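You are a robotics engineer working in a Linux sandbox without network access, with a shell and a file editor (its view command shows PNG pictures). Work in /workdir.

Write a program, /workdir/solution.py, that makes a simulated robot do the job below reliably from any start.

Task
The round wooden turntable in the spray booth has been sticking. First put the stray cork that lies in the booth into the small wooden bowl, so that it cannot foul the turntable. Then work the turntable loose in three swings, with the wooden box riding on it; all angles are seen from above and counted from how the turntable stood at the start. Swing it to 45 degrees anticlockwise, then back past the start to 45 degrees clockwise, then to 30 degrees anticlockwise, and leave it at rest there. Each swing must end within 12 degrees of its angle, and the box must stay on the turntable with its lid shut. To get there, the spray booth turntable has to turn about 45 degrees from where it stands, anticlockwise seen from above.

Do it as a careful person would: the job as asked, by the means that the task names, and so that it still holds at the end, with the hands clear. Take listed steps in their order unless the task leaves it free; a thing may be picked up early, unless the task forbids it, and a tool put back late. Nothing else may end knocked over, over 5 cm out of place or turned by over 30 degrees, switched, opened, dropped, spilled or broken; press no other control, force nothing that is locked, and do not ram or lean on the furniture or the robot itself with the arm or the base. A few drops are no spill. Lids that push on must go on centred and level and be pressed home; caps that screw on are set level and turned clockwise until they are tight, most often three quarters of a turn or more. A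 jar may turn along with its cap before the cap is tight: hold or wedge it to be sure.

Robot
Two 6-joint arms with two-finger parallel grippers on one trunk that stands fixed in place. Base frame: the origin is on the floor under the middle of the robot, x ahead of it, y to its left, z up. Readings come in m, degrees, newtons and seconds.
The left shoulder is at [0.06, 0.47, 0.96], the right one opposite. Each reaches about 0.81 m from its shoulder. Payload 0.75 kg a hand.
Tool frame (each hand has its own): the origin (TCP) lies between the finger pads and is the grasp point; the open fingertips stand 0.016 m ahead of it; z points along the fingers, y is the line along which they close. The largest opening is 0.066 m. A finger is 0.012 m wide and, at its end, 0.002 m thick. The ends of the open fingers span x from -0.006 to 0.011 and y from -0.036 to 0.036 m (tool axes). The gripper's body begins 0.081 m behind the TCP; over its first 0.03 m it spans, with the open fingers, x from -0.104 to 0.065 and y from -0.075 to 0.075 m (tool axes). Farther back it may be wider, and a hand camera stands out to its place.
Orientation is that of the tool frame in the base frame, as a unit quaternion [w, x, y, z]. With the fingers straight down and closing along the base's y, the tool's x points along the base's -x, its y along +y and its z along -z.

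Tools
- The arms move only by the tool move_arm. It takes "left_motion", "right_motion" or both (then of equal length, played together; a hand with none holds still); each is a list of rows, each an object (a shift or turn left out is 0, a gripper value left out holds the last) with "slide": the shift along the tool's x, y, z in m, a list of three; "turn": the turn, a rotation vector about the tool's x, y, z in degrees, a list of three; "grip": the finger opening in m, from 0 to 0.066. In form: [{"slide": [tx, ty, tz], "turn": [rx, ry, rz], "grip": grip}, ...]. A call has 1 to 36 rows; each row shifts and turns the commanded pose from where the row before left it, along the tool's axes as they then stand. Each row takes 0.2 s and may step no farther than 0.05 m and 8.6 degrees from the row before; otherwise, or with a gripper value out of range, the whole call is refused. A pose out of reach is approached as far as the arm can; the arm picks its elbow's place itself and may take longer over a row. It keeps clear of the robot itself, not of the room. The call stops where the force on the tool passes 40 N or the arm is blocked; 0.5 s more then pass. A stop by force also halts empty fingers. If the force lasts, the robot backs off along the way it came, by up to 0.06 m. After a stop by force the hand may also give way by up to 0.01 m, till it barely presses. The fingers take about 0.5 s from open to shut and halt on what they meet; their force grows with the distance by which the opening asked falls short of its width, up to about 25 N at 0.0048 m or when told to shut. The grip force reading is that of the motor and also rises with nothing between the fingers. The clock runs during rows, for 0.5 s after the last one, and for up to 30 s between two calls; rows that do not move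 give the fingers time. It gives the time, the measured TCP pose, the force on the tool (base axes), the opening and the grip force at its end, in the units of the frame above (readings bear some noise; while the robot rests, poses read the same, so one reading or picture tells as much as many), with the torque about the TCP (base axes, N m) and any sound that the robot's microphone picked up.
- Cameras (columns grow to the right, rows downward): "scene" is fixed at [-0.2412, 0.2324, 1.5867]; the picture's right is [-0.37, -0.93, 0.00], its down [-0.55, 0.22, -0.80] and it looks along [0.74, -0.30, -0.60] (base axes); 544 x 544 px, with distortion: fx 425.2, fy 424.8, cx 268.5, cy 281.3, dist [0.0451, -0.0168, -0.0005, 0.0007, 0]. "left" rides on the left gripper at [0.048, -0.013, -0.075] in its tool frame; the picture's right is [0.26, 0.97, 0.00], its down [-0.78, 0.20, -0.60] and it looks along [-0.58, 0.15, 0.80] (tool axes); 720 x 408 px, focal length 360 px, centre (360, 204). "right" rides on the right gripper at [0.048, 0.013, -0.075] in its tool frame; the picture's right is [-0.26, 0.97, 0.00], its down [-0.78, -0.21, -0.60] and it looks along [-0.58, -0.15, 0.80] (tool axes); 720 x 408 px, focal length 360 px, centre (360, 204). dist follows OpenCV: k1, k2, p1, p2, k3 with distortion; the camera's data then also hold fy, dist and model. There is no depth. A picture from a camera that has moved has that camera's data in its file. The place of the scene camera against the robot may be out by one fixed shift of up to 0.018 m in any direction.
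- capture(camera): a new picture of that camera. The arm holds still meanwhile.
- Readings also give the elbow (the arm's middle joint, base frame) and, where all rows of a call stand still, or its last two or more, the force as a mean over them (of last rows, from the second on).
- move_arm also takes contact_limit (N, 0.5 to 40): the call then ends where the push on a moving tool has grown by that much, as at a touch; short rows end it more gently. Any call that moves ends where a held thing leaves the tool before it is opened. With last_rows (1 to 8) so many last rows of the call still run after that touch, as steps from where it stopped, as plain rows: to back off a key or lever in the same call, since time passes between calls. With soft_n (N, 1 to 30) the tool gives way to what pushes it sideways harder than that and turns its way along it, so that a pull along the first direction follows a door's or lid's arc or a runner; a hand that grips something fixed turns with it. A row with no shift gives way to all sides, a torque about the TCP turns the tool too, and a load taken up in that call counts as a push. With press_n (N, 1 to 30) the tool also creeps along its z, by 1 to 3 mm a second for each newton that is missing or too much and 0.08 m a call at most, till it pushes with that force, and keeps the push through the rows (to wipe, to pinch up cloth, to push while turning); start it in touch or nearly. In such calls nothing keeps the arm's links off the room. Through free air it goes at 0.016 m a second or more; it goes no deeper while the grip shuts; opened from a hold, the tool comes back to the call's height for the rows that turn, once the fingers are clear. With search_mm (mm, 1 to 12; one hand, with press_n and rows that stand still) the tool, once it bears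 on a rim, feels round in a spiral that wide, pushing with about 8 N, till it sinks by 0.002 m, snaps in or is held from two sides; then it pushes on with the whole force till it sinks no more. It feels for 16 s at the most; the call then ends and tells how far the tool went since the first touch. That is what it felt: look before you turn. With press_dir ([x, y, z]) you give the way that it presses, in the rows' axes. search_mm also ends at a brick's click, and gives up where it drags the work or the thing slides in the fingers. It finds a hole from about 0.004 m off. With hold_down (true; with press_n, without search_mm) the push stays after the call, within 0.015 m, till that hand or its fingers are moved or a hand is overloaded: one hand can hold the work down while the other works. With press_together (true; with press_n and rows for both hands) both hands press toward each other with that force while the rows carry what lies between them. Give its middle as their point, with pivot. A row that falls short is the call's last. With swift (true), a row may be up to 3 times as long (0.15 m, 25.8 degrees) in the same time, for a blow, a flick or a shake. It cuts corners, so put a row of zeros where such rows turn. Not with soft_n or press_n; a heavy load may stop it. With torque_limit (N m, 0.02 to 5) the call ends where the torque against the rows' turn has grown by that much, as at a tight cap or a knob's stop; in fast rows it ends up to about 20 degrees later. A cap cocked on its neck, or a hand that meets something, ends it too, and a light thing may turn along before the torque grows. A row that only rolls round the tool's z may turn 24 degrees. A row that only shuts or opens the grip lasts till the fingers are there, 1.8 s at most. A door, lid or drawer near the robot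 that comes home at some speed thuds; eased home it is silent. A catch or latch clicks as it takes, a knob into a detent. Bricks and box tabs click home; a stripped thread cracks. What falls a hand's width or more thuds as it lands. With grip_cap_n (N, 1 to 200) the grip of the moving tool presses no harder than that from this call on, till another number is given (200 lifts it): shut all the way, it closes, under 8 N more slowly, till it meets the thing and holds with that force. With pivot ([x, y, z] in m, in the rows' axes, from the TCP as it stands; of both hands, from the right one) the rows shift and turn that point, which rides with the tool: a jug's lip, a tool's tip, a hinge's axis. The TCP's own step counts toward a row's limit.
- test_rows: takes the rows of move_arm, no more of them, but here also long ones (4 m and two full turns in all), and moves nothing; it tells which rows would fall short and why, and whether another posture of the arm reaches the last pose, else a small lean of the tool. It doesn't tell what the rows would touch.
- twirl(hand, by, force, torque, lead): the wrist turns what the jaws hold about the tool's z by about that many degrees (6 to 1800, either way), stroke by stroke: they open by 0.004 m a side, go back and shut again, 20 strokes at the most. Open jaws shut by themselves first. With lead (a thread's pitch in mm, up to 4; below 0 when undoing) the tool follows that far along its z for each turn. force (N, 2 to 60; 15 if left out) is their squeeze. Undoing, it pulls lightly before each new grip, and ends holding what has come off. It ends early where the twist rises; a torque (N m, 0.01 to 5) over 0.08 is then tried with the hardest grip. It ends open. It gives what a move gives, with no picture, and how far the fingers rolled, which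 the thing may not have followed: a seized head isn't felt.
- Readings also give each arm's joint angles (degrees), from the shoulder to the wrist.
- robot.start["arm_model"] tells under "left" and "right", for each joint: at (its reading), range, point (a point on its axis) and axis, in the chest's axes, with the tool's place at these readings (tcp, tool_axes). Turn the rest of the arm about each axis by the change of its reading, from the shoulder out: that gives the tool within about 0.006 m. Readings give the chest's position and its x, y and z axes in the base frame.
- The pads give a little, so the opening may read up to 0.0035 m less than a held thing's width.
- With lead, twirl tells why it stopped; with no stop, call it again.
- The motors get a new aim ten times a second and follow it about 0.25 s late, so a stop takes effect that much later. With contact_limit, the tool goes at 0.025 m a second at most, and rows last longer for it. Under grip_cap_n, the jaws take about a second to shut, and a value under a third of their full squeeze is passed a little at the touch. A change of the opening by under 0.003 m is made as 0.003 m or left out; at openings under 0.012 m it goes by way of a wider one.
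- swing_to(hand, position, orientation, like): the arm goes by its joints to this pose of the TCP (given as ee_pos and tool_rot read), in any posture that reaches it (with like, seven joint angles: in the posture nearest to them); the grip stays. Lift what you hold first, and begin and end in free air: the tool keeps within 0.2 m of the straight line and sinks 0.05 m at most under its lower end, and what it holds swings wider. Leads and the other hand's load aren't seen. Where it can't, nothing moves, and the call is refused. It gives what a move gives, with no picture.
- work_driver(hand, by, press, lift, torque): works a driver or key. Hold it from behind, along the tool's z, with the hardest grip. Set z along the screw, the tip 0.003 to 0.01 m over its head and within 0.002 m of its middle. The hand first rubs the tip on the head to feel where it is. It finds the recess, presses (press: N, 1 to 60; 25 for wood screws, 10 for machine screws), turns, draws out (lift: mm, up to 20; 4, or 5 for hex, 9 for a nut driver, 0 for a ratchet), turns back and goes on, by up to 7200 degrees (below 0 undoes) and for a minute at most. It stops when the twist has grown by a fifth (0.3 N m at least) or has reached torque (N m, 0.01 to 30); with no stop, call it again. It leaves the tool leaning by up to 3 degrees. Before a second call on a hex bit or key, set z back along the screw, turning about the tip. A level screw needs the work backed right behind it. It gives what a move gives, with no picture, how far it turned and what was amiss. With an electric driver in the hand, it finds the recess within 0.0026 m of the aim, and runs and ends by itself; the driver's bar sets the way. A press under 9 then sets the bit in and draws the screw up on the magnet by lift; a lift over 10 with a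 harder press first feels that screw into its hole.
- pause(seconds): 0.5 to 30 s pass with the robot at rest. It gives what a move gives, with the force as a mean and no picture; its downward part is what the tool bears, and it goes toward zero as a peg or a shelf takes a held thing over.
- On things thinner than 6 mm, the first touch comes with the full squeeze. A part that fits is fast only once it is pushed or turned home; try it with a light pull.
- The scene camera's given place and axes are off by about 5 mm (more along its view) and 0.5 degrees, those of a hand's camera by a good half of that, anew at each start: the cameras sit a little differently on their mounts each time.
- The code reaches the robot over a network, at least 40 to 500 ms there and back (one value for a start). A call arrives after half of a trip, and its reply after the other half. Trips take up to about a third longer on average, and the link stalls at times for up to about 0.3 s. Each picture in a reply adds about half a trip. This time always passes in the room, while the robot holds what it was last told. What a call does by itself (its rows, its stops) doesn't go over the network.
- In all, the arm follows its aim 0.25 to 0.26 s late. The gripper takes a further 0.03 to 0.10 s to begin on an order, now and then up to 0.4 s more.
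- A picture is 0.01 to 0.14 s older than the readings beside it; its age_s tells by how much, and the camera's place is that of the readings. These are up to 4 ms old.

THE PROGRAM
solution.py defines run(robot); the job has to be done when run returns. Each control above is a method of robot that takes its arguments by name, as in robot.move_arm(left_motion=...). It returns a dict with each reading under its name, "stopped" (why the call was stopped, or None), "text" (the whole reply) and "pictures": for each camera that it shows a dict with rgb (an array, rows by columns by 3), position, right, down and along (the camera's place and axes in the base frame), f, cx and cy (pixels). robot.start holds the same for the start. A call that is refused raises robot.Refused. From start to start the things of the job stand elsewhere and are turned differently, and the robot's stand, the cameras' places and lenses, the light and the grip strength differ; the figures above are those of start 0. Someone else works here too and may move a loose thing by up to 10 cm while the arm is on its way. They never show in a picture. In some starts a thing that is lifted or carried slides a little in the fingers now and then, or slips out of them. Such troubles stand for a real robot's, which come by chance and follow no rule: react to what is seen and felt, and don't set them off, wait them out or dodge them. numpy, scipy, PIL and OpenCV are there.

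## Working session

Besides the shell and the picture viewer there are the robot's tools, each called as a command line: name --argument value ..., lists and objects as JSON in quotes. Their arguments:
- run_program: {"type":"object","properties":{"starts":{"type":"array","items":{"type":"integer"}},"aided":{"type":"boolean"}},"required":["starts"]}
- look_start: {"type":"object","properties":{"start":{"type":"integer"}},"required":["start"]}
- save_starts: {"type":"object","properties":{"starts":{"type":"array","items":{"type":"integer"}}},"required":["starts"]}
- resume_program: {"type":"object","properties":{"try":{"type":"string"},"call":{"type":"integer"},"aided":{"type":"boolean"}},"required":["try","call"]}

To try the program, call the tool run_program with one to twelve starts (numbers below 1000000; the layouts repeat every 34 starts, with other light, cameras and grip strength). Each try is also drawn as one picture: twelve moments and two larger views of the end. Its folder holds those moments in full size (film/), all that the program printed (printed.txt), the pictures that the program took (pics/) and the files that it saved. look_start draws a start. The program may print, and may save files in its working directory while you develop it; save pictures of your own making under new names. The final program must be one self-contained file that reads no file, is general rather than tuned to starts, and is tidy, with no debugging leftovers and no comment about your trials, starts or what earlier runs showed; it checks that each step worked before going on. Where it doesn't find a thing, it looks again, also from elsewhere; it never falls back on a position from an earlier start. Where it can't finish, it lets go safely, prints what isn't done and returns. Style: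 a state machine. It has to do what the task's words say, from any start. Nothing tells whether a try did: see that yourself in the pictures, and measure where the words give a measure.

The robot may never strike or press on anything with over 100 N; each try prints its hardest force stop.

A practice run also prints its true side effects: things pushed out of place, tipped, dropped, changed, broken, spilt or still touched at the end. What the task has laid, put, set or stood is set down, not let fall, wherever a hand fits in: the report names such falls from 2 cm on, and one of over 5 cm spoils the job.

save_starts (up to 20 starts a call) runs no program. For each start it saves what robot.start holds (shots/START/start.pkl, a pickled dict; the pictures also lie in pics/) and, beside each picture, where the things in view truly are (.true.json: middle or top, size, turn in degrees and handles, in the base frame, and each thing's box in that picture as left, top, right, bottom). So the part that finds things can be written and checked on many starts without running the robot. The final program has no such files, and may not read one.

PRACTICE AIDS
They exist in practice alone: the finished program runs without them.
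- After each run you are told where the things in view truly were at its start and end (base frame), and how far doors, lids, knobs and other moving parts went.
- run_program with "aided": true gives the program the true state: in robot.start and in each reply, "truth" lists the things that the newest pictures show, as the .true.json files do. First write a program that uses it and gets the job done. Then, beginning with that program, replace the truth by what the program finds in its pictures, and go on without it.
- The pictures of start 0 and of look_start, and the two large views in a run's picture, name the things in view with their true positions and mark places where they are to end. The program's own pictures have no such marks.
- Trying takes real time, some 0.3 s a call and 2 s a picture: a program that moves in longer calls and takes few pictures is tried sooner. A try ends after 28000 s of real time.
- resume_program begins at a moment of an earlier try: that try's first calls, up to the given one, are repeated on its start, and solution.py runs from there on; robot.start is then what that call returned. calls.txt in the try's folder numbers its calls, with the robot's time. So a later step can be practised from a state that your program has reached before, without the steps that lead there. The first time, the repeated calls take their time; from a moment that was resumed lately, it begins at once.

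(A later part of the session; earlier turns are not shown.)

run_program --starts '[34,37,39,40,42,48]' --aided true

```text
start 34: the program ran to its end; ended at 124 s after 77 calls; force stops 0; side effects: none; picture: runs/014_start34/film.png
truly, at the start (base frame, m): bottle cork middle [0.418, 0.292, 0.887], turned -105.0 degrees; nut bowl middle [0.58, -0.005, 0.891], turned 166.0 degrees; spray booth turntable middle [0.64, 0.25, 0.906], turned to 0.0 degrees (shut 0.0, open 360.0); settled paint tin middle [0.42, -0.45, 0.927], turned -90.0 degrees; spray booth fan switch middle [0.331, -0.18, 1.156], turned to -0.0 degrees (shut 0.0, open 50.0); tin shaker door middle [0.629, -0.454, 1.101], turned to 0.0 degrees (shut 0.0, open 110.0); keepsake box lid middle [0.638, 0.25, 0.996], turned to -0.0 degrees (shut 0.0, open 100.0); tin shaker stop button middle [0.634, -0.472, 0.912], slid to -0.0 (shut 0.0, open 0.004); tin shaker start button middle [0.634, -0.428, 0.912], slid to -0.0 (shut 0.0, open 0.004); keepsake box middle [0.64, 0.25, 0.954], turned -90.0 degrees
truly, at the end (base frame, m): bottle cork middle [0.581, -0.012, 0.894], turned -122.0 degrees; nut bowl middle [0.58, -0.005, 0.891], turned 166.0 degrees; spray booth turntable middle [0.64, 0.25, 0.906], turned to 28.2 degrees (shut 0.0, open 360.0); settled paint tin middle [0.42, -0.45, 0.927], turned -90.0 degrees; spray booth fan switch middle [0.331, -0.18, 1.156], turned to -0.0 degrees (shut 0.0, open 50.0); tin shaker door middle [0.629, -0.454, 1.101], turned to 0.0 degrees (shut 0.0, open 110.0); keepsake box lid middle [0.638, 0.249, 0.996], turned to -0.0 degrees (shut 0.0, open 100.0); keepsake box middle [0.64, 0.25, 0.954], turned -62.0 degrees; tin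 shaker stop button middle [0.634, -0.472, 0.912], slid to -0.0 (shut 0.0, open 0.004); tin shaker start button middle [0.634, -0.428, 0.912], slid to -0.0 (shut 0.0, open 0.004)
truly, parts that move: spray booth turntable turns from 0 (shut) to 360 (open) degrees: 0 at the start, -45.2 to 45.2 on the way, 28.2 at the end; spray booth fan switch turns from 0 (shut) to 50 (open) degrees: -0 at the start, -0 to -0 on the way, -0 at the end; tin shaker door turns from 0 (shut) to 110 (open) degrees: 0 at the start, 0 to 0 on the way, 0 at the end; keepsake box lid turns from 0 (shut) to 100 (open) degrees: -0 at the start, -0 to -0 on the way, -0 at the end; tin shaker stop button slides from 0 (shut) to 4 (open) mm: -0 at the start, -0 to -0 on the way, -0 at the end; tin shaker start button slides from 0 (shut) to 4 (open) mm: -0 at the start, -0 to -0 on the way, -0 at the end; lacquer spray can button slides from 0 (shut) to 3 (open) mm: -0 at the start, -0 to -0 on the way, -0 at the end
fake bowl offset [-0.052  0.046  0.   ]
The swing to 45 degrees ended at 44.
The swing to -45 degrees ended at -43.
The swing to 30 degrees ended at 29.
Done: the cork is in the bowl and the turntable has made its three swings.

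start 37: the program ran to its end; ended at 147 s after 75 calls; force stops 0; side effects: none; picture: runs/014_start37/film.png
truly, at the start (base frame, m): bottle cork middle [0.557, 0.156, 0.887], turned 141.0 degrees; nut bowl middle [0.628, 0.015, 0.891], turned -130.0 degrees; spray booth turntable middle [0.74, 0.25, 0.906], turned to 0.0 degrees (shut 0.0, open 360.0); spray booth fan switch middle [0.431, -0.18, 1.156], turned to -0.0 degrees (shut 0.0, open 50.0); settled paint tin middle [0.52, -0.45, 0.927], turned -90.0 degrees; keepsake box lid middle [0.738, 0.25, 0.996], turned to -0.0 degrees (shut 0.0, open 100.0); keepsake box middle [0.74, 0.25, 0.954], turned -90.0 degrees; tin shaker door middle [0.729, -0.454, 1.101], turned to 0.0 degrees (shut 0.0, open 110.0)
truly, at the end (base frame, m): nut bowl middle [0.628, 0.015, 0.891], turned -130.0 degrees; spray booth turntable middle [0.74, 0.25, 0.906], turned to 26.5 degrees (shut 0.0, open 360.0); spray booth fan switch middle [0.431, -0.18, 1.156], turned to -0.0 degrees (shut 0.0, open 50.0); settled paint tin middle [0.52, -0.45, 0.927], turned -90.0 degrees; keepsake box lid middle [0.738, 0.249, 0.996], turned to -0.0 degrees (shut 0.0, open 100.0); keepsake box middle [0.74, 0.25, 0.954], turned -64.0 degrees; tin shaker door middle [0.729, -0.454, 1.101], turned to 0.0 degrees (shut 0.0, open 110.0)
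truly, parts that move: spray booth turntable turns from 0 (shut) to 360 (open) degrees: 0 at the start, -45.2 to 43.4 on the way, 26.5 at the end; spray booth fan switch turns from 0 (shut) to 50 (open) degrees: -0 at the start, -0 to -0 on the way, -0 at the end; keepsake box lid turns from 0 (shut) to 100 (open) degrees: -0 at the start, -0 to -0 on the way, -0 at the end; tin shaker door turns from 0 (shut) to 110 (open) degrees: 0 at the start, 0 to 0 on the way, 0 at the end; lacquer spray can button slides from 0 (shut) to 3 (open) mm: -0 at the start, -0 to -0 on the way, -0 at the end
fake bowl offset [-0.048  0.044  0.   ]
The swing to 45 degrees ended at 42.
The swing to -45 degrees ended at -42.
The swing to 30 degrees ended at 27.
Done: the cork is in the bowl and the turntable has made its three swings.

start 39: the program ran to its end; ended at 170 s after 108 calls; force stops 0; side effects: none; picture: runs/014_start39/film.png
truly, at the start (base frame, m): bottle cork middle [0.375, 0.027, 0.887], turned -123.0 degrees; nut bowl middle [0.607, -0.007, 0.891], turned -56.0 degrees; spray booth turntable middle [0.59, 0.3, 0.906], turned to 0.0 degrees (shut 0.0, open 360.0); settled paint tin middle [0.37, -0.4, 0.927], turned -90.0 degrees; keepsake box lid middle [0.588, 0.3, 0.996], turned to -0.0 degrees (shut 0.0, open 100.0); tin shaker door middle [0.579, -0.404, 1.101], turned to 0.0 degrees (shut 0.0, open 110.0); keepsake box middle [0.59, 0.3, 0.954], turned -90.0 degrees; spray booth fan switch middle [0.281, -0.13, 1.156], turned to -0.0 degrees (shut 0.0, open 50.0); tin shaker stop button middle [0.584, -0.422, 0.912], slid to -0.0 (shut 0.0, open 0.004); tin shaker start button middle [0.584, -0.378, 0.912], slid to -0.0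 (shut 0.0, open 0.004); resin inlay tile middle [0.38, -0.8, 0.888], turned -82.0 degrees; curing box door middle [0.579, -0.805, 1.066], turned to 0.0 degrees (shut 0.0, open 110.0)
truly, at the end (base frame, m): bottle cork middle [0.61, -0.015, 0.894], turned -110.0 degrees; nut bowl middle [0.607, -0.007, 0.891], turned -56.0 degrees; spray booth turntable middle [0.59, 0.3, 0.906], turned to 26.3 degrees (shut 0.0, open 360.0); settled paint tin middle [0.37, -0.4, 0.927], turned -90.0 degrees; tin shaker door middle [0.579, -0.404, 1.101], turned to 0.0 degrees (shut 0.0, open 110.0); spray booth fan switch middle [0.281, -0.13, 1.156], turned to -0.0 degrees (shut 0.0, open 50.0); keepsake box lid middle [0.588, 0.299, 0.996], turned to -0.0 degrees (shut 0.0, open 100.0); tin shaker stop button middle [0.584, -0.422, 0.912], slid to -0.0 (shut 0.0, open 0.004); tin shaker start button middle [0.584, -0.378, 0.912], slid to -0.0 (shut 0.0, open 0.004); keepsake box middle [0.59, 0.3, 0.954], turned -64.0 degrees; resin inlay tile middle [0.38, -0.8, 0.888], turned -82.0 degrees; curing box door middle [0.579, -0.805, 1.066], turned to 0.0 degrees (shut 0.0, open 110.0)
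truly, parts that move: spray booth turntable turns from 0 (shut) to 360 (open) degrees: 0 at the start, -45 to 45.4 on the way, 26.3 at the end; keepsake box lid turns from 0 (shut) to 100 (open) degrees: -0 at the start, -0 to -0 on the way, -0 at the end; tin shaker door turns from 0 (shut) to 110 (open) degrees: 0 at the start, 0 to 0 on the way, 0 at the end; spray booth fan switch turns from 0 (shut) to 50 (open) degrees: -0 at the start, -0 to -0 on the way, -0 at the end; tin shaker stop button slides from 0 (shut) to 4 (open) mm: -0 at the start, -0 to -0 on the way, -0 at the end; tin shaker start button slides from 0 (shut) to 4 (open) mm: -0 at the start, -0 to -0 on the way, -0 at the end; curing box door turns from 0 (shut) to 110 (open) degrees: 0 at the start, 0 to 0 on the way, 0 at the end; lacquer spray can button slides from 0 (shut) to 3 (open) mm: -0 at the start, -0 to -0 on the way, -0 at the end
fake bowl offset [-0.05   0.077  0.   ]
The swing to 45 degrees ended at 44.
The swing to -45 degrees ended at -41.
The swing to 30 degrees ended at 27.
Done: the cork is in the bowl and the turntable has made its three swings.

start 40: the program ran to its end; ended at 148 s after 78 calls; force stops 1, the hardest at 40 N; side effects: none; picture: runs/014_start40/film.png
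truly, at the start (base frame, m): bottle cork middle [0.53, 0.06, 0.887], turned 91.0 degrees; nut bowl middle [0.585, -0.048, 0.891], turned -20.0 degrees; spray booth turntable middle [0.64, 0.25, 0.906], turned to 0.0 degrees (shut 0.0, open 360.0); spray booth fan switch middle [0.331, -0.18, 1.156], turned to -0.0 degrees (shut 0.0, open 50.0); keepsake box lid middle [0.638, 0.25, 0.996], turned to -0.0 degrees (shut 0.0, open 100.0); keepsake box middle [0.64, 0.25, 0.954], turned -90.0 degrees; settled paint tin middle [0.42, -0.45, 0.927], turned -90.0 degrees
truly, at the end (base frame, m): bottle cork middle [0.592, -0.055, 0.894], turned 71.0 degrees; nut bowl middle [0.585, -0.048, 0.891], turned -20.0 degrees; spray booth turntable middle [0.64, 0.25, 0.906], turned to 27.0 degrees (shut 0.0, open 360.0); spray booth fan switch middle [0.331, -0.18, 1.156], turned to -0.0 degrees (shut 0.0, open 50.0); keepsake box lid middle [0.638, 0.249, 0.996], turned to -0.0 degrees (shut 0.0, open 100.0); settled paint tin middle [0.42, -0.45, 0.927], turned -90.0 degrees; keepsake box middle [0.64, 0.25, 0.954], turned -63.0 degrees
truly, parts that move: spray booth turntable turns from 0 (shut) to 360 (open) degrees: 0 at the start, -44.6 to 44.3 on the way, 27 at the end; spray booth fan switch turns from 0 (shut) to 50 (open) degrees: -0 at the start, -0 to -0 on the way, -0 at the end; keepsake box lid turns from 0 (shut) to 100 (open) degrees: -0 at the start, -0 to -0 on the way, -0 at the end; lacquer spray can button slides from 0 (shut) to 3 (open) mm: -0 at the start, -0 to -0 on the way, -0 at the end; tin shaker door turns from 0 (shut) to 110 (open) degrees: 0 at the start, 0 to 0 on the way, 0 at the end
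fake bowl offset [0.053 0.033 0.   ]
'set_down_cork' was stopped: stopped in row 4 (left hand): the force on the tool passed its limit at 40 N (the readings are from after the stop); the 
The swing to 45 degrees ended at 44.
The swing to -45 degrees ended at -42.
The swing to 30 degrees ended at 28.
Done: the cork is in the bowl and the turntable has made its three swings.

start 42: the program ran to its end; ended at 142 s after 81 calls; force stops 0; side effects: none; picture: runs/014_start42/film.png
truly, at the start (base frame, m): bottle cork middle [0.411, 0.32, 0.887], turned -120.0 degrees; nut bowl middle [0.575, 0.013, 0.891], turned -159.0 degrees; spray booth turntable middle [0.64, 0.25, 0.906], turned to 0.0 degrees (shut 0.0, open 360.0); settled paint tin middle [0.42, -0.45, 0.927], turned -90.0 degrees; spray booth fan switch middle [0.331, -0.18, 1.156], turned to -0.0 degrees (shut 0.0, open 50.0); drying rag middle [0.152, 0.61, 1.118], its own corners [[0.059, 0.601, 1.013], [0.243, 0.592, 1.031], [0.236, 0.626, 1.022], [0.05, 0.611, 1.04]], 14% lying open; keepsake box lid middle [0.638, 0.25, 0.996], turned to -0.0 degrees (shut 0.0, open 100.0); tin shaker door middle [0.629, -0.454, 1.101], turned to 0.0 degrees (shut 0.0, open 110.0); keepsake box middle [0.64, 0.25, 0.954], turned -90.0 degrees; tin shaker stop button middle [0.634, -0.472, 0.912], slid to -0.0 (shut 0.0, open 0.004); tin shaker start button middle [0.634, -0.428, 0.912], slid to -0.0 (shut 0.0, open 0.004)
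truly, at the end (base frame, m): bottle cork middle [0.567, 0.008, 0.894], turned -141.0 degrees; nut bowl middle [0.575, 0.013, 0.891], turned -159.0 degrees; spray booth turntable middle [0.64, 0.25, 0.906], turned to 28.9 degrees (shut 0.0, open 360.0); settled paint tin middle [0.42, -0.45, 0.927], turned -90.0 degrees; spray booth fan switch middle [0.331, -0.18, 1.156], turned to -0.0 degrees (shut 0.0, open 50.0); drying rag middle [0.152, 0.61, 1.118], its own corners [[0.059, 0.601, 1.013], [0.243, 0.592, 1.031], [0.236, 0.626, 1.022], [0.05, 0.611, 1.04]], 14% lying open; tin shaker door middle [0.629, -0.454, 1.101], turned to 0.0 degrees (shut 0.0, open 110.0); keepsake box lid middle [0.638, 0.249, 0.996], turned to -0.0 degrees (shut 0.0, open 100.0); keepsake box middle [0.64, 0.25, 0.954], turned -61.0 degrees; tin shaker stop button middle [0.634, -0.472, 0.912], slid to -0.0 (shut 0.0, open 0.004); tin shaker start button middle [0.634, -0.428, 0.912], slid to -0.0 (shut 0.0, open 0.004)
truly, parts that move: spray booth turntable turns from 0 (shut) to 360 (open) degrees: 0 at the start, -45.7 to 46.1 on the way, 28.9 at the end; spray booth fan switch turns from 0 (shut) to 50 (open) degrees: -0 at the start, -0 to -0 on the way, -0 at the end; keepsake box lid turns from 0 (shut) to 100 (open) degrees: -0 at the start, -0 to -0 on the way, -0 at the end; tin shaker door turns from 0 (shut) to 110 (open) degrees: 0 at the start, 0 to 0 on the way, 0 at the end; tin shaker stop button slides from 0 (shut) to 4 (open) mm: -0 at the start, -0 to -0 on the way, -0 at the end; tin shaker start button slides from 0 (shut) to 4 (open) mm: -0 at the start, -0 to -0 on the way, -0 at the end; lacquer spray can button slides from 0 (shut) to 3 (open) mm: -0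 at the start, -0 to -0 on the way, -0 at the end
fake bowl offset [ 0.002 -0.083  0.   ]
The swing to 45 degrees ended at 44.
The swing to -45 degrees ended at -43.
The swing to 30 degrees ended at 29.
Done: the cork is in the bowl and the turntable has made its three swings.

start 48: the program ran to its end; ended at 146 s after 85 calls; force stops 0; side effects: none; picture: runs/014_start48/film.png
truly, at the start (base frame, m): bottle cork middle [0.556, 0.3, 0.887], turned -116.0 degrees; nut bowl middle [0.605, 0.041, 0.891], turned 80.0 degrees; spray booth turntable middle [0.74, 0.3, 0.906], turned to 0.0 degrees (shut 0.0, open 360.0); settled paint tin middle [0.52, -0.4, 0.927], turned -90.0 degrees; spray booth fan switch middle [0.431, -0.13, 1.156], turned to -0.0 degrees (shut 0.0, open 50.0); tin shaker door middle [0.729, -0.404, 1.101], turned to 0.0 degrees (shut 0.0, open 110.0)
truly, at the end (base frame, m): nut bowl middle [0.605, 0.041, 0.891], turned 80.0 degrees; spray booth turntable middle [0.74, 0.3, 0.906], turned to 27.9 degrees (shut 0.0, open 360.0); settled paint tin middle [0.52, -0.4, 0.927], turned -90.0 degrees; keepsake box lid middle [0.738, 0.299, 0.996], turned to -0.0 degrees (shut 0.0, open 100.0); spray booth fan switch middle [0.431, -0.13, 1.156], turned to -0.0 degrees (shut 0.0, open 50.0); keepsake box middle [0.74, 0.3, 0.954], turned -62.0 degrees; tin shaker door middle [0.729, -0.404, 1.101], turned to 0.0 degrees (shut 0.0, open 110.0)
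truly, parts that move: spray booth turntable turns from 0 (shut) to 360 (open) degrees: 0 at the start, -46.2 to 44.1 on the way, 27.9 at the end; spray booth fan switch turns from 0 (shut) to 50 (open) degrees: -0 at the start, -0 to -0 on the way, -0 at the end; tin shaker door turns from 0 (shut) to 110 (open) degrees: 0 at the start, 0 to 0 on the way, 0 at the end; keepsake box lid turns from 0 (shut) to 100 (open) degrees: -0 at the start, -0 to -0 on the way, -0 at the end; lacquer spray can button slides from 0 (shut) to 3 (open) mm: -0 at the start, -0 to -0 on the way, -0 at the end; tin shaker start button slides from 0 (shut) to 4 (open) mm: -0 at the start, -0 to -0 on the way, -0 at the end
fake bowl offset [-0.079 -0.016  0.   ]
The swing to 45 degrees ended at 43.
The swing to -45 degrees ended at -43.
The swing to 30 degrees ended at 28.
Done: the cork is in the bowl and the turntable has made its three swings.
```

```bash
cd /workdir && echo 40; sed -n '/fake/,/note_box/p' runs/014_start40/trace.txt | cut -c1-230; for s in 37 48; do echo == $s; grep -E "cap check_cork" runs/014_start$s/trace.txt | cut -c1-200; tail -8 runs/014_start$s/trace.txt | cut -c1-200; done
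```

```text
40
fake bowl offset [0.053 0.033 0.   ]
28 move carry_cork/carry_to/carry_to/settle [0.5301, 0.0533, 0.9389] F [21.0, -20.2, 0.3] 0.0279  t 52.3
#   err [ -2.6   0.  -10.7] of 49 lean 30 spare 0.055
29 move carry_cork/carry_to/carry_to/settle [0.5319, 0.0529, 0.948] F [-0.2, 0.0, -9.1] 0.0279  t 53.5
#   err [-0.8 -0.4 -1.6] of 11 lean 32 spare 0.055
30 move carry_cork/carry_to/carry_to [0.5994, 0.02, 0.9633] F [-21.6, 17.1, -1.9] 0.0279  t 55.6
#   err [ 0.5  1.5 10.5] of 75 lean 46 spare 0.031
31 move carry_cork/carry_to/carry_to/settle [0.6005, 0.0185, 0.9558] F [4.5, -3.1, 6.5] 0.0279  t 56.8
#   err [1.6 0.  3. ] of 11 lean 46 spare 0.031
32 cap carry_cork/see_bowl_holding/picture | cork [0.604, 0.025, 0.939] 20 bowl [0.585, -0.048, 0.891] tt 0.0
# see_bowl_holding (0.06694998195408115, array([ 0.5884, -0.0582,  0.9117]), array([ 0.007 , -0.0005,  0.0109]))
33 move carry_cork/carry_to/carry_to [0.5485, -0.0198, 0.9451] F [6.0, -6.1, -6.4] 0.0279  t 59.4
#   err [-1.  -0.4 -9.4] of 63 lean 41 spare 0.029
34 cap carry_cork/see_bowl_holding/picture | cork [0.55, -0.013, 0.93] 15 bowl [0.585, -0.048, 0.891] tt 0.0
# see_bowl_holding (0.006523543747950913, array([ 0.5832, -0.0543,  0.9135]), array([ 0.0059, -0.0005,  0.009 ]))
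# plan_release (array([ 0.5786, -0.0489,  0.9198]), 50, 'drop', 0.006)
35 move set_down_cork/settle [0.5779, -0.0478, 0.9611] F [-23.1, 21.7, -1.4] 0.0279  t 61.7
#   err [-0.7  1.1  7.6] of 43 lean 52 spare 0.019
36 move set_down_cork/settle [0.5809, -0.0506, 0.9545] F [-24.2, 26.1, -4.1] 0.0279  t 62.9
#   err [ 2.3 -1.7  1. ] of 8 lean 53 spare 0.017
37 cap set_down_cork/see_bowl_holding/picture | cork [0.586, -0.045, 0.94] 26 bowl [0.585, -0.048, 0.891] tt 0.0
# see_bowl_holding (0.0021699740771161315, array([ 0.5817, -0.0559,  0.9137]), array([0.0051, 0.    , 0.01  ]))
# plan_release (array([ 0.5812, -0.0553,  0.9203]), 53, 'drop', 0.006)
38 move set_down_cork/settle [0.5793, -0.0572, 0.9336] F [-23.0, 23.7, -0.7] 0.0279  t 65.1
#   err [-1.9 -1.9 -0.7] of 21 lean 52 spare 0.016
39 move set_down_cork/settle [0.5815, -0.055, 0.9218] F [5.1, -4.9, 6.6] 0.0279  t 66.5
#   err [0.3 0.3 1.5] of 14 lean 52 spare 0.018
40 move set_down_cork/let_go/grip [0.581, -0.055, 0.9208] F [5.6, -6.7, 1.6] 0.0369  t 68.2
41 move set_down_cork/let_go [0.5793, -0.053, 0.9219] F [-7.7, 6.8, -0.1] 0.0369 stopped in row 4 (left hand): the force on the tool passed its limit at 40 N (the readings are from after the stop); the commanded pose is now the me
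#   err [ -1.7   2.  -38.9] of 40 lean 53 spare 0.022
'set_down_cork' was stopped: stopped in row 4 (left hand): the force on the tool passed its limit at 40 N (the readings are from after the stop); the commanded pose is now the measured one
42 move check_cork/see_bowl/look_at/travel/rise [0.5239, 0.0056, 1.0479] F [17.9, -18.7, 1.9] 0.0369  t 72.5
#   err [  2.5   0.3 -12.1] of 161 lean 52 spare 0.063
43 move check_cork/see_bowl/look_at/travel [0.4949, 0.0294, 1.0627] F [-19.5, 18.6, -10.5] 0.0369  t 74.3
#   err [-2.3  0.1  7.7] of 36 lean 35 spare 0.033
44 move check_cork/see_bowl/look_at/travel [0.4974, 0.0291, 1.0098] F [-21.7, 19.4, -8.8] 0.0369  t 75.9
#   err [ 0.2 -0.2 -0.2] of 53 lean 28 spare 0.030
45 move check_cork/see_bowl/look_at/open_hand/grip [0.4977, 0.0291, 1.0096] F [-11.6, 11.6, -3.3] 0.066  t 77.1
46 cap check_cork/see_bowl/look_at/look/picture | cork [0.592, -0.055, 0.894] 0 bowl [0.585, -0.048, 0.891] tt 0.0
# see_bowl (True, array([ 0.586 , -0.0489,  0.909 ]))
47 move note_box/update_angle/see_box/look_at/travel [0.3613, 0.3593, 1.1907] F [1.6, -1.4, -7.2] 0.066  t 82.8
== 37
43 cap check_cork/see_bowl/look_at/look/picture | cork [0.644, 0.01, 0.894] 0 bowl [0.628, 0.015, 0.891] tt 0.0
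#   err [  3.3  -2.5 -18.1] of 123 lean 39 spare 0.068
73 move measure_swing/update_angle/see_box/look_at/travel [0.4519, 0.3431, 1.1977] F [-1.9, 0.0, -9.1] 0.0  t 145.5
#   err [-0.8  2.9  7.7] of 251 lean 10 spare 0.029
74 move measure_swing/update_angle/see_box/look_at/open_hand/grip [0.4512, 0.3436, 1.1986] F [2.8, -2.3, -4.2] 0.066  t 146.9
75 cap measure_swing/update_angle/see_box/look_at/look/picture | cork [0.644, 0.01, 0.894] 0 bowl [0.628, 0.015, 0.891] tt 26.5
# see_box (BoxSighting(place=array([0.7386, 0.2419, 0.918 ]), yaw=24.0, match=0.784745577476462), 'arc', 73.08777852061382, 'disc', array([0.7376, 0.2459, 0.918 ]))
The swing to 30 degrees ended at 27.
Done: the cork is in the bowl and the turntable has made its three swings.
== 48
53 cap check_cork/see_bowl/look_at/look/picture | cork [0.606, 0.038, 0.894] 0 bowl [0.605, 0.041, 0.891] tt 0.0
#   err [  4.3  -3.2 -20.8] of 124 lean 37 spare 0.069
83 move measure_swing/update_angle/see_box/look_at/travel [0.4502, 0.3741, 1.1941] F [1.1, -1.7, -7.4] 0.0  t 144.6
#   err [-0.7  1.2  4.1] of 256 lean 6 spare 0.030
84 move measure_swing/update_angle/see_box/look_at/open_hand/grip [0.4482, 0.3756, 1.1974] F [0.5, -2.0, -5.0] 0.0658  t 146.0
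85 cap measure_swing/update_angle/see_box/look_at/look/picture | cork [0.606, 0.038, 0.894] 0 bowl [0.605, 0.041, 0.891] tt 27.9
# see_box (BoxSighting(place=array([0.7431, 0.3007, 0.918 ]), yaw=28.75, match=0.8087377087101774), 'arc', 74.28596408573031, 'disc', array([0.7421, 0.3007, 0.918 ]))
The swing to 30 degrees ended at 28.
Done: the cork is in the bowl and the turntable has made its three swings.
```

```bash
cd /workdir && sed -n '/find_cork/,/check_cork/p' runs/014_start39/trace.txt | grep -v '^#   err' | cut -c1-200
```

```text
16 move find_cork/survey/travel [0.278, 0.2853, 1.1726] F [6.4, -6.2, 3.7] 0.0661  t 23.9
17 cap find_cork/survey/look/picture | cork [0.375, 0.027, 0.887] 0 bowl [0.607, -0.007, 0.891] tt 0.0
18 move find_cork/see_cork/look_at/travel [0.358, 0.1032, 0.9878] F [-9.0, 11.0, -1.6] 0.0661  t 27.0
19 cap find_cork/see_cork/look_at/look/picture | cork [0.375, 0.027, 0.887] 0 bowl [0.607, -0.007, 0.891] tt 0.0
# note_cork (True, array([0.3837, 0.0196, 0.8877]), None, 'tool', array([-0.0576, -0.0165,  0.1187]))
20 move find_cork/see_cork/look_at/travel [0.331, 0.0933, 0.9889] F [11.7, -14.4, 2.5] 0.0661  t 28.7
21 cap find_cork/see_cork/look_at/look/picture | cork [0.375, 0.027, 0.887] 0 bowl [0.607, -0.007, 0.891] tt 0.0
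# note_cork (True, array([0.3818, 0.0219, 0.8904]), None, 'tool', array([-0.0585,  0.0161,  0.117 ]))
# plan_grasp (Grasp(lean=26.0, veer=0.0, roll=0.0, opening=0.066), 0.036, 0.006)
22 move reach_for_cork/travel [0.3475, 0.0696, 0.9569] F [2.4, -1.0, 5.6] 0.0661  t 31.1
23 cap reach_for_cork/cork_stays/look/picture | cork [0.375, 0.027, 0.887] 0 bowl [0.607, -0.007, 0.891] tt 0.0
# note_cork (True, array([0.3771, 0.0178, 0.89  ]), None, 'tool', array([-0.0242, -0.0054,  0.0861]))
24 move reach_for_cork/settle [0.3627, 0.0372, 0.9349] F [-6.6, 12.8, 0.7] 0.0661  t 33.0
25 cap reach_for_cork/cork_stays/look/picture | cork [0.375, 0.027, 0.887] 0 bowl [0.607, -0.007, 0.891] tt 0.0
# note_cork (True, array([0.3749, 0.0162, 0.8883]), None, 'tool', array([-0.001 , -0.002 ,  0.0525]))
26 move take_cork/take_cork/settle [0.3723, 0.0192, 0.8986] F [-7.9, 12.3, 0.9] 0.0661  t 35.2
27 cap take_cork/take_cork/cork_stays/look/picture | cork [0.375, 0.027, 0.887] 0 bowl [0.607, -0.007, 0.891] tt 0.0
# note_cork (True, array([0.3721, 0.0173, 0.8881]), None, 'tool', array([ 0.0033, -0.0013,  0.0101]))
28 move take_cork/take_cork/grip [0.3733, 0.0172, 0.8988] F [-3.7, 5.0, 0.8] 0.0291  t 39.1
29 move take_cork/take_cork/grip [0.3734, 0.0171, 0.8987] F [-4.3, 4.4, 2.1] 0.0286  t 40.3
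fake bowl offset [-0.05   0.077  0.   ]
30 move carry_cork/carry_to/carry_to/settle [0.3719, 0.0179, 0.9445] F [0.9, -0.1, -9.2] 0.0286  t 41.7
31 move carry_cork/carry_to/carry_to [0.5179, 0.1073, 0.953] F [-14.0, 10.4, -1.2] 0.0286  t 44.5
32 cap carry_cork/see_bowl_holding/picture | cork [0.522, 0.115, 0.939] 12 bowl [0.607, -0.007, 0.891] tt 0.0
# see_bowl_holding (None, array([0.5608, 0.0703, 0.909 ]), array([0.0053, 0.0001, 0.0097]))
33 move carry_cork/carry_to/carry_to [0.5453, 0.0814, 0.9521] F [-14.4, 11.7, -2.5] 0.0286  t 46.0
34 cap carry_cork/see_bowl_holding/picture | cork [0.549, 0.089, 0.939] 11 bowl [0.607, -0.007, 0.891] tt 0.0
# see_bowl_holding (None, array([0.5608, 0.0703, 0.909 ]), array([ 0.0049, -0.0001,  0.0096]))
35 move carry_cork/carry_to/carry_to [0.4764, 0.1403, 0.9508] F [11.8, -11.1, -3.3] 0.0286  t 48.4
36 cap carry_cork/see_bowl_holding/picture | cork [0.483, 0.148, 0.936] 23 bowl [0.607, -0.007, 0.891] tt 0.0
# see_bowl_holding (None, array([0.5608, 0.0703, 0.909 ]), array([ 0.0061, -0.0002,  0.0088]))
37 move carry_cork/put_back_cork/carry_to/carry_to [0.3716, 0.0193, 0.9513] F [-8.3, 14.1, -3.1] 0.0286  t 51.5
38 move carry_cork/put_back_cork/settle [0.3716, 0.0196, 0.8986] F [2.6, -1.2, 7.7] 0.0286  t 53.3
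39 move carry_cork/put_back_cork/let_go/grip [0.372, 0.02, 0.8971] F [1.8, 0.0, 5.6] 0.0378  t 54.3
40 move carry_cork/put_back_cork/let_go [0.3723, 0.0183, 0.9347] F [0.8, -0.1, -7.9] 0.0378  t 55.9
41 move find_bowl/survey/travel/rise [0.3703, 0.0174, 1.0595] F [0.5, -2.5, -7.4] 0.0378  t 57.7
42 move find_bowl/survey/travel [0.2813, 0.2864, 1.1765] F [0.2, -1.6, -7.4] 0.0378  t 60.7
43 move find_bowl/survey/open_hand/grip [0.2813, 0.2873, 1.177] F [1.5, -1.3, -7.1] 0.0658  t 61.6
44 cap find_bowl/survey/look/picture | cork [0.374, 0.03, 0.887] 0 bowl [0.607, -0.007, 0.891] tt 0.0
45 move find_bowl/see_bowl/look_at/travel [0.5291, 0.1061, 1.0016] F [-16.8, 12.0, -3.8] 0.0658  t 66.5
46 cap find_bowl/see_bowl/look_at/look/picture | cork [0.374, 0.03, 0.887] 0 bowl [0.607, -0.007, 0.891] tt 0.0
47 move find_bowl/see_bowl/look_at/travel [0.5238, 0.0696, 1.01] F [-7.1, 6.3, -0.1] 0.0658  t 68.1
48 cap find_bowl/see_bowl/look_at/look/picture | cork [0.374, 0.03, 0.887] 0 bowl [0.607, -0.007, 0.891] tt 0.0
# see_bowl (False, array([ 0.6097, -0.0063,  0.909 ]))
49 move find_cork/survey/travel [0.2218, 0.2316, 1.1527] F [7.9, -10.5, 7.1] 0.0658  t 72.9
50 cap find_cork/survey/look/picture | cork [0.374, 0.03, 0.887] 0 bowl [0.607, -0.007, 0.891] tt 0.0
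51 move find_cork/see_cork/look_at/travel [0.3562, 0.0967, 0.9857] F [-10.6, 10.8, -2.3] 0.0658  t 75.8
52 cap find_cork/see_cork/look_at/look/picture | cork [0.374, 0.03, 0.887] 0 bowl [0.607, -0.007, 0.891] tt 0.0
# note_cork (True, array([0.3825, 0.0229, 0.8877]), None, 'tool', array([-0.0508, -0.0106,  0.1142]))
53 move find_cork/see_cork/look_at/travel [0.3298, 0.0962, 0.9879] F [11.1, -14.1, 2.2] 0.0658  t 77.3
54 cap find_cork/see_cork/look_at/look/picture | cork [0.374, 0.03, 0.887] 0 bowl [0.607, -0.007, 0.891] tt 0.0
# note_cork (True, array([0.3814, 0.0252, 0.8903]), None, 'tool', array([-0.0585,  0.0168,  0.1163]))
# plan_grasp (Grasp(lean=26.0, veer=0.0, roll=0.0, opening=0.066), 0.039, 0.006)
55 move reach_for_cork/travel [0.3469, 0.0729, 0.9565] F [1.6, -0.2, 6.7] 0.0658  t 79.6
56 cap reach_for_cork/cork_stays/look/picture | cork [0.374, 0.03, 0.887] 0 bowl [0.607, -0.007, 0.891] tt 0.0
# note_cork (True, array([0.3761, 0.0212, 0.8908]), None, 'tool', array([-0.0244, -0.0063,  0.0849]))
57 move reach_for_cork/settle [0.3629, 0.0416, 0.9373] F [-8.6, 12.1, 1.1] 0.0658  t 81.5
58 cap reach_for_cork/cork_stays/look/picture | cork [0.374, 0.03, 0.887] 0 bowl [0.607, -0.007, 0.891] tt 0.0
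# note_cork (True, array([0.3743, 0.0196, 0.8886]), None, 'tool', array([-0.0002, -0.0034,  0.0545]))
59 move take_cork/take_cork/settle [0.3719, 0.0215, 0.8988] F [-8.1, 12.8, 1.7] 0.0658  t 83.6
60 cap take_cork/take_cork/cork_stays/look/picture | cork [0.374, 0.03, 0.887] 0 bowl [0.607, -0.007, 0.891] tt 0.0
# note_cork (True, array([0.3717, 0.0198, 0.8879]), None, 'tool', array([ 0.0036, -0.0011,  0.0104]))
61 move take_cork/take_cork/grip [0.3724, 0.0199, 0.8988] F [-8.3, 12.7, 0.8] 0.0291  t 88.0
62 move take_cork/take_cork/grip [0.3724, 0.0197, 0.8985] F [-6.7, 11.0, 1.2] 0.0286  t 88.8
63 move carry_cork/carry_to/carry_to/settle [0.3703, 0.02, 0.9447] F [1.4, -0.6, -9.0] 0.0286  t 90.2
64 move carry_cork/carry_to/carry_to [0.5699, 0.0328, 0.9555] F [-21.1, 16.4, -3.2] 0.0286  t 93.3
65 cap carry_cork/see_bowl_holding/picture | cork [0.574, 0.041, 0.943] 12 bowl [0.607, -0.007, 0.891] tt 0.0
# see_bowl_holding (0.00850292133700715, array([ 0.6057, -0.0138,  0.9129]), array([0.0051, 0.0002, 0.0097]))
# plan_release (array([ 0.6055, -0.0138,  0.9171]), 50, 'drop', 0.004)
66 move set_down_cork/settle [0.6058, -0.0143, 0.9501] F [-19.8, 17.8, -0.9] 0.0286  t 95.1
67 cap set_down_cork/see_bowl_holding/picture | cork [0.613, -0.007, 0.937] 24 bowl [0.607, -0.007, 0.891] tt 0.0
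# see_bowl_holding (0.00827417192453285, array([ 0.5986, -0.018 ,  0.9132]), array([ 0.0043, -0.0002,  0.0108]))
# plan_release (array([ 0.5979, -0.0171,  0.9174]), 48, 'drop', 0.004)
68 move set_down_cork/settle [0.5975, -0.0163, 0.9271] F [2.2, -1.4, 3.1] 0.0286  t 96.5
69 move set_down_cork/settle [0.5977, -0.018, 0.9168] F [5.0, -3.0, 4.6] 0.0286  t 97.7
70 move set_down_cork/let_go/grip [0.5972, -0.0177, 0.9151] F [-6.6, 6.6, 2.6] 0.0375  t 98.7
71 move set_down_cork/let_go [0.5978, -0.0184, 0.9502] F [26.2, -23.4, 0.4] 0.0375  t 100.3
72 move check_cork/see_bowl/look_at/travel/rise [0.539, 0.0324, 1.0636] F [15.8, -16.7, 2.2] 0.0375  t 102.7
```

```bash
cd /workdir && python3 - <<'E'
import glob,re,numpy as np
rows=[]
for f in sorted(glob.glob('runs/01[0-4]_start*/trace.txt')):
    L=open(f).read().splitlines(); tt=None; r=[]
    for l in L:
        m=re.search(r'cap .* tt (\S+)$',l)
        if m and m.group(1)!='None': tt=float(m.group(1))
        m=re.match(r'The swing to (\S+) degrees ended at (\S+)\.',l)
        if m: r+= [tt,float(m.group(2))]
    n=sum('cap measure_swing' in l for l in L)
    if len(r)==6: rows.append(r); print(f.split('/')[1],r,n)
a=np.array(rows); print(a.mean(0).round(1),a.std(0).round(1),a.min(0),a.max(0))
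E
```

```text
010_start1 [44.2, 46.0, -44.0, -42.0, 28.3, 30.0] 3
010_start10 [41.9, 42.0, -45.0, -42.0, 25.7, 27.0] 6
010_start11 [41.2, 40.0, -40.6, -41.0, 27.7, 29.0] 3
010_start12 [41.9, 42.0, -45.1, -43.0, 24.6, 26.0] 7
010_start13 [40.4, 41.0, -42.6, -43.0, 26.1, 27.0] 3
010_start9 [42.3, 41.0, -40.6, -41.0, 27.6, 26.0] 6
011_start1 [43.2, 46.0, -45.3, -43.0, 28.5, 31.0] 3
011_start16 [44.2, 44.0, -42.0, -42.0, 29.3, 30.0] 3
011_start17 [42.1, 42.0, -42.6, -42.0, 25.8, 26.0] 3
011_start18 [41.7, 43.0, -42.6, -43.0, 27.6, 29.0] 3
011_start20 [41.8, 42.0, -45.1, -44.0, 26.0, 26.0] 3
011_start21 [42.7, 43.0, -45.3, -45.0, 28.9, 29.0] 3
011_start22 [42.9, 44.0, -44.4, -44.0, 28.5, 29.0] 3
011_start23 [43.5, 45.0, -43.3, -44.0, 28.6, 30.0] 3
012_start15 [43.1, 44.0, -42.5, -43.0, 28.1, 29.0] 3
012_start19 [41.5, 41.0, -45.9, -44.0, 27.5, 29.0] 5
012_start2 [41.1, 41.0, -43.0, -42.0, 26.4, 26.0] 3
012_start4 [41.5, 43.0, -40.9, -41.0, 26.6, 28.0] 3
012_start7 [42.6, 42.0, -43.7, -43.0, 26.9, 26.0] 3
012_start9 [40.8, 41.0, -46.5, -43.0, 30.0, 29.0] 5
013_start36 [41.4, 42.0, -43.8, -42.0, 25.8, 26.0] 3
013_start38 [42.8, 44.0, -41.5, -42.0, 26.4, 27.0] 3
013_start41 [41.9, 41.0, -42.5, -42.0, 26.0, 25.0] 3
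013_start49 [43.2, 44.0, -41.4, -42.0, 28.6, 30.0] 3
014_start34 [43.2, 44.0, -43.4, -43.0, 28.2, 29.0] 3
014_start37 [41.6, 42.0, -43.1, -42.0, 26.5, 27.0] 3
014_start39 [43.3, 44.0, -43.0, -41.0, 26.3, 27.0] 3
014_start40 [42.2, 44.0, -42.7, -42.0, 27.0, 28.0] 3
014_start42 [44.1, 44.0, -43.8, -43.0, 28.9, 29.0] 3
014_start48 [42.2, 43.0, -44.0, -43.0, 27.9, 28.0] 3
[ 42.3  42.8 -43.3 -42.6  27.3  27.9] [1.  1.5 1.5 1.  1.3 1.6] [ 40.4  40.  -46.5 -45.   24.6  25. ] [ 44.2  46.  -40.6 -41.   30.   31. ]
```

```bash
cd /workdir && for r in 012_start9 012_start19 010_start12; do echo == $r; sed -n '/move swing/,$p' runs/$r/trace.txt | grep -E "cap |see_box \(|swing to|drag_to" | sed -E 's/\| cork.* tt / tt /' | cut -c1-200; done
```

```text
== 012_start9
73 move swing/drag_to/press_along [0.5079, 0.2784, 0.9334] F [0.6, 2.6, 8.1] 0.0  t 135.2
74 move swing/drag_to/press_along [0.5015, 0.2511, 0.9339] F [-2.8, 5.2, 9.6] 0.0  t 136.7
78 cap measure_swing/update_angle/see_box/look_at/look/picture  tt 40.8
# see_box (BoxSighting(place=array([0.6313, 0.2506, 0.918 ]), yaw=42.25, match=0.8224203757071432), 'arc', 44.63147114421102, 'disc', array([0.6333, 0.2486, 0.918 ]))
The swing to 45 degrees ended at 41.
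83 move swing/drag_to/press_along [0.5439, 0.3524, 0.9327] F [-12.5, 5.0, 11.1] 0.0  t 158.5
84 move swing/drag_to/press_along [0.5689, 0.3673, 0.9328] F [-14.6, 5.9, 10.9] 0.0  t 160.1
88 cap measure_swing/update_angle/see_box/look_at/look/picture  tt -41.5
# see_box (BoxSighting(place=array([0.6263, 0.2506, 0.918 ]), yaw=-37.75, match=0.8670665725983316), 'arc', -87.59135836731701, 'disc', array([0.6333, 0.2486, 0.918 ]))
93 move swing/drag_to/press_along [0.5119, 0.2988, 0.9332] F [5.6, -3.6, 13.8] 0.0  t 179.5
97 cap measure_swing/update_angle/see_box/look_at/look/picture  tt -46.5
# see_box (BoxSighting(place=array([0.6263, 0.2526, 0.918 ]), yaw=-42.25, match=0.8292947211071893), 'arc', -5.278385882710353, 'disc', array([0.6333, 0.2486, 0.918 ]))
The swing to -45 degrees ended at -43.
102 move swing/drag_to/press_along [0.5044, 0.2492, 0.9337] F [-4.0, 5.7, 9.3] 0.0  t 200.9
103 move swing/drag_to/press_along [0.5069, 0.2232, 0.9338] F [-2.8, 7.1, 11.1] 0.0  t 202.3
107 cap measure_swing/update_angle/see_box/look_at/look/picture  tt 21.5
# see_box (BoxSighting(place=array([0.6313, 0.2506, 0.918 ]), yaw=21.5, match=0.8068481952773086), 'arc', 72.41703016385355, 'disc', array([0.6333, 0.2486, 0.918 ]))
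112 move swing/drag_to/press_along [0.5085, 0.2863, 0.9331] F [-3.5, 3.7, 5.0] 0.0  t 221.5
116 cap measure_swing/update_angle/see_box/look_at/look/picture  tt 30.0
# see_box (BoxSighting(place=array([0.6313, 0.2506, 0.918 ]), yaw=30.75, match=0.8267551046166342), 'arc', 8.410309632192366, 'disc', array([0.6333, 0.2486, 0.918 ]))
The swing to 30 degrees ended at 29.
== 012_start19
42 move swing/drag_to/press_along [0.4542, 0.3131, 0.9369] F [-2.0, 3.0, 7.8] 0.0  t 70.5
43 move swing/drag_to/press_along [0.4519, 0.2837, 0.9372] F [-5.4, 6.1, 8.9] 0.0  t 71.8
47 cap measure_swing/update_angle/see_box/look_at/look/picture  tt 41.5
# see_box (BoxSighting(place=array([0.5797, 0.2979, 0.918 ]), yaw=43.0, match=0.8113058070291377), 'arc', 44.79886970048307, 'disc', array([0.5827, 0.2909, 0.918 ]))
The swing to 45 degrees ended at 41.
52 move swing/drag_to/press_along [0.4872, 0.3879, 0.9362] F [-14.9, 4.7, 8.5] 0.0  t 92.3
53 move swing/drag_to/press_along [0.5124, 0.4045, 0.9365] F [-15.5, 3.9, 10.2] 0.0  t 93.6
57 cap measure_swing/update_angle/see_box/look_at/look/picture  tt -40.1
# see_box (BoxSighting(place=array([0.5777, 0.2979, 0.918 ]), yaw=-36.25, match=0.844830862139987), 'arc', -87.36963711360994, 'disc', array([0.5827, 0.2909, 0.918 ]))
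62 move swing/drag_to/press_along [0.4596, 0.337, 0.9367] F [2.7, -1.8, 15.8] 0.0  t 111.6
66 cap measure_swing/update_angle/see_box/look_at/look/picture  tt -45.9
# see_box (BoxSighting(place=array([0.5777, 0.2999, 0.918 ]), yaw=-42.25, match=0.8173851327338727), 'arc', -6.3882925704742775, 'disc', array([0.5827, 0.2909, 0.918 ]))
The swing to -45 degrees ended at -44.
71 move swing/drag_to/press_along [0.4535, 0.287, 0.937] F [-3.2, 5.3, 10.7] 0.0  t 131.6
72 move swing/drag_to/press_along [0.4568, 0.2596, 0.937] F [-3.4, 7.5, 13.8] 0.0  t 133.0
76 cap measure_swing/update_angle/see_box/look_at/look/picture  tt 22.5
# see_box (BoxSighting(place=array([0.5857, 0.2979, 0.918 ]), yaw=25.0, match=0.7869762767131485), 'arc', 73.38912038997483, 'disc', array([0.5827, 0.2909, 0.918 ]))
81 move swing/drag_to/press_along [0.457, 0.324, 0.9367] F [6.1, -2.4, 12.7] 0.0  t 150.7
85 cap measure_swing/update_angle/see_box/look_at/look/picture  tt 27.5
# see_box (BoxSighting(place=array([0.5837, 0.2979, 0.918 ]), yaw=29.25, match=0.7948280423252408), 'arc', 4.554049151405735, 'disc', array([0.5827, 0.2909, 0.918 ]))
The swing to 30 degrees ended at 29.
== 010_start12
61 move swing/drag_to/press_along [0.564, 0.2739, 0.9362] F [11.4, -2.6, 12.8] 0.0  t 86.5
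62 move swing/drag_to/press_along [0.5524, 0.2468, 0.9362] F [-8.8, 6.5, 6.7] 0.0  t 87.7
66 cap measure_swing/update_angle/see_box/look_at/look  tt 39.6
# see_box (BoxSighting(place=array([0.6855, 0.2442, 0.918 ]), yaw=36.0, match=0.8272011214606508), 'arc', 41.5221909887546, 'disc', array([0.6865, 0.2412, 0.918 ]))
72 move swing/drag_to/press_along [0.5618, 0.2877, 0.9362] F [-14.1, 6.6, 1.8] 0.0  t 104.9
76 cap measure_swing/update_angle/see_box/look_at/look  tt 41.9
# see_box (BoxSighting(place=array([0.6875, 0.2462, 0.918 ]), yaw=38.5, match=0.8133485740518781), 'arc', 2.4713582101574616, 'disc', array([0.6865, 0.2412, 0.918 ]))
The swing to 45 degrees ended at 42.
82 move swing/drag_to/press_along [0.6005, 0.3446, 0.9357] F [-15.3, 4.4, 9.4] 0.0  t 125.2
83 move swing/drag_to/press_along [0.6249, 0.3596, 0.9355] F [-18.3, 5.7, 10.9] 0.0  t 126.4
87 cap measure_swing/update_angle/see_box/look_at/look  tt -38.5
# see_box (BoxSighting(place=array([0.6835, 0.2462, 0.918 ]), yaw=-40.0, match=0.8776719264504678), 'arc', -86.097272842894, 'disc', array([0.6865, 0.2412, 0.918 ]))
92 move swing/drag_to/press_along [0.5687, 0.291, 0.9359] F [5.3, -2.2, 6.9] 0.0  t 143.1
96 cap measure_swing/update_angle/see_box/look_at/look  tt -45.1
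# see_box (BoxSighting(place=array([0.6815, 0.2462, 0.918 ]), yaw=-46.5, match=0.8247209682005392), 'arc', -6.369321186445347, 'disc', array([0.6865, 0.2412, 0.918 ]))
The swing to -45 degrees ended at -43.
102 move swing/drag_to/press_along [0.5578, 0.2399, 0.9363] F [-9.8, 8.0, 7.2] 0.0  t 162.7
103 move swing/drag_to/press_along [0.5625, 0.2113, 0.9365] F [-9.5, 8.7, 10.5] 0.0  t 163.8
107 cap measure_swing/update_angle/see_box/look_at/look  tt 17.8
# see_box (BoxSighting(place=array([0.6875, 0.2452, 0.918 ]), yaw=14.75, match=0.8288850703601184), 'arc', 70.17898967803777, 'disc', array([0.6865, 0.2412, 0.918 ]))
113 move swing/drag_to/press_along [0.5586, 0.2811, 0.9363] F [-14.1, 6.9, -0.3] 0.0  t 182.3
117 cap measure_swing/update_angle/see_box/look_at/look  tt 23.2
# see_box (BoxSighting(place=array([0.6865, 0.2442, 0.918 ]), yaw=20.5, match=0.8191156023267583), 'arc', 8.420338720100034, 'disc', array([0.6865, 0.2412, 0.918 ]))
122 move swing/drag_to/press_along [0.5675, 0.2856, 0.9361] F [14.6, -3.5, 9.8] 0.0  t 198.4
126 cap measure_swing/update_angle/see_box/look_at/look  tt 24.6
# see_box (BoxSighting(place=array([0.6875, 0.2452, 0.918 ]), yaw=21.75, match=0.8492188308912212), 'arc', 1.6592864131579859, 'disc', array([0.6865, 0.2412, 0.918 ]))
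The swing to 30 degrees ended at 26.
```

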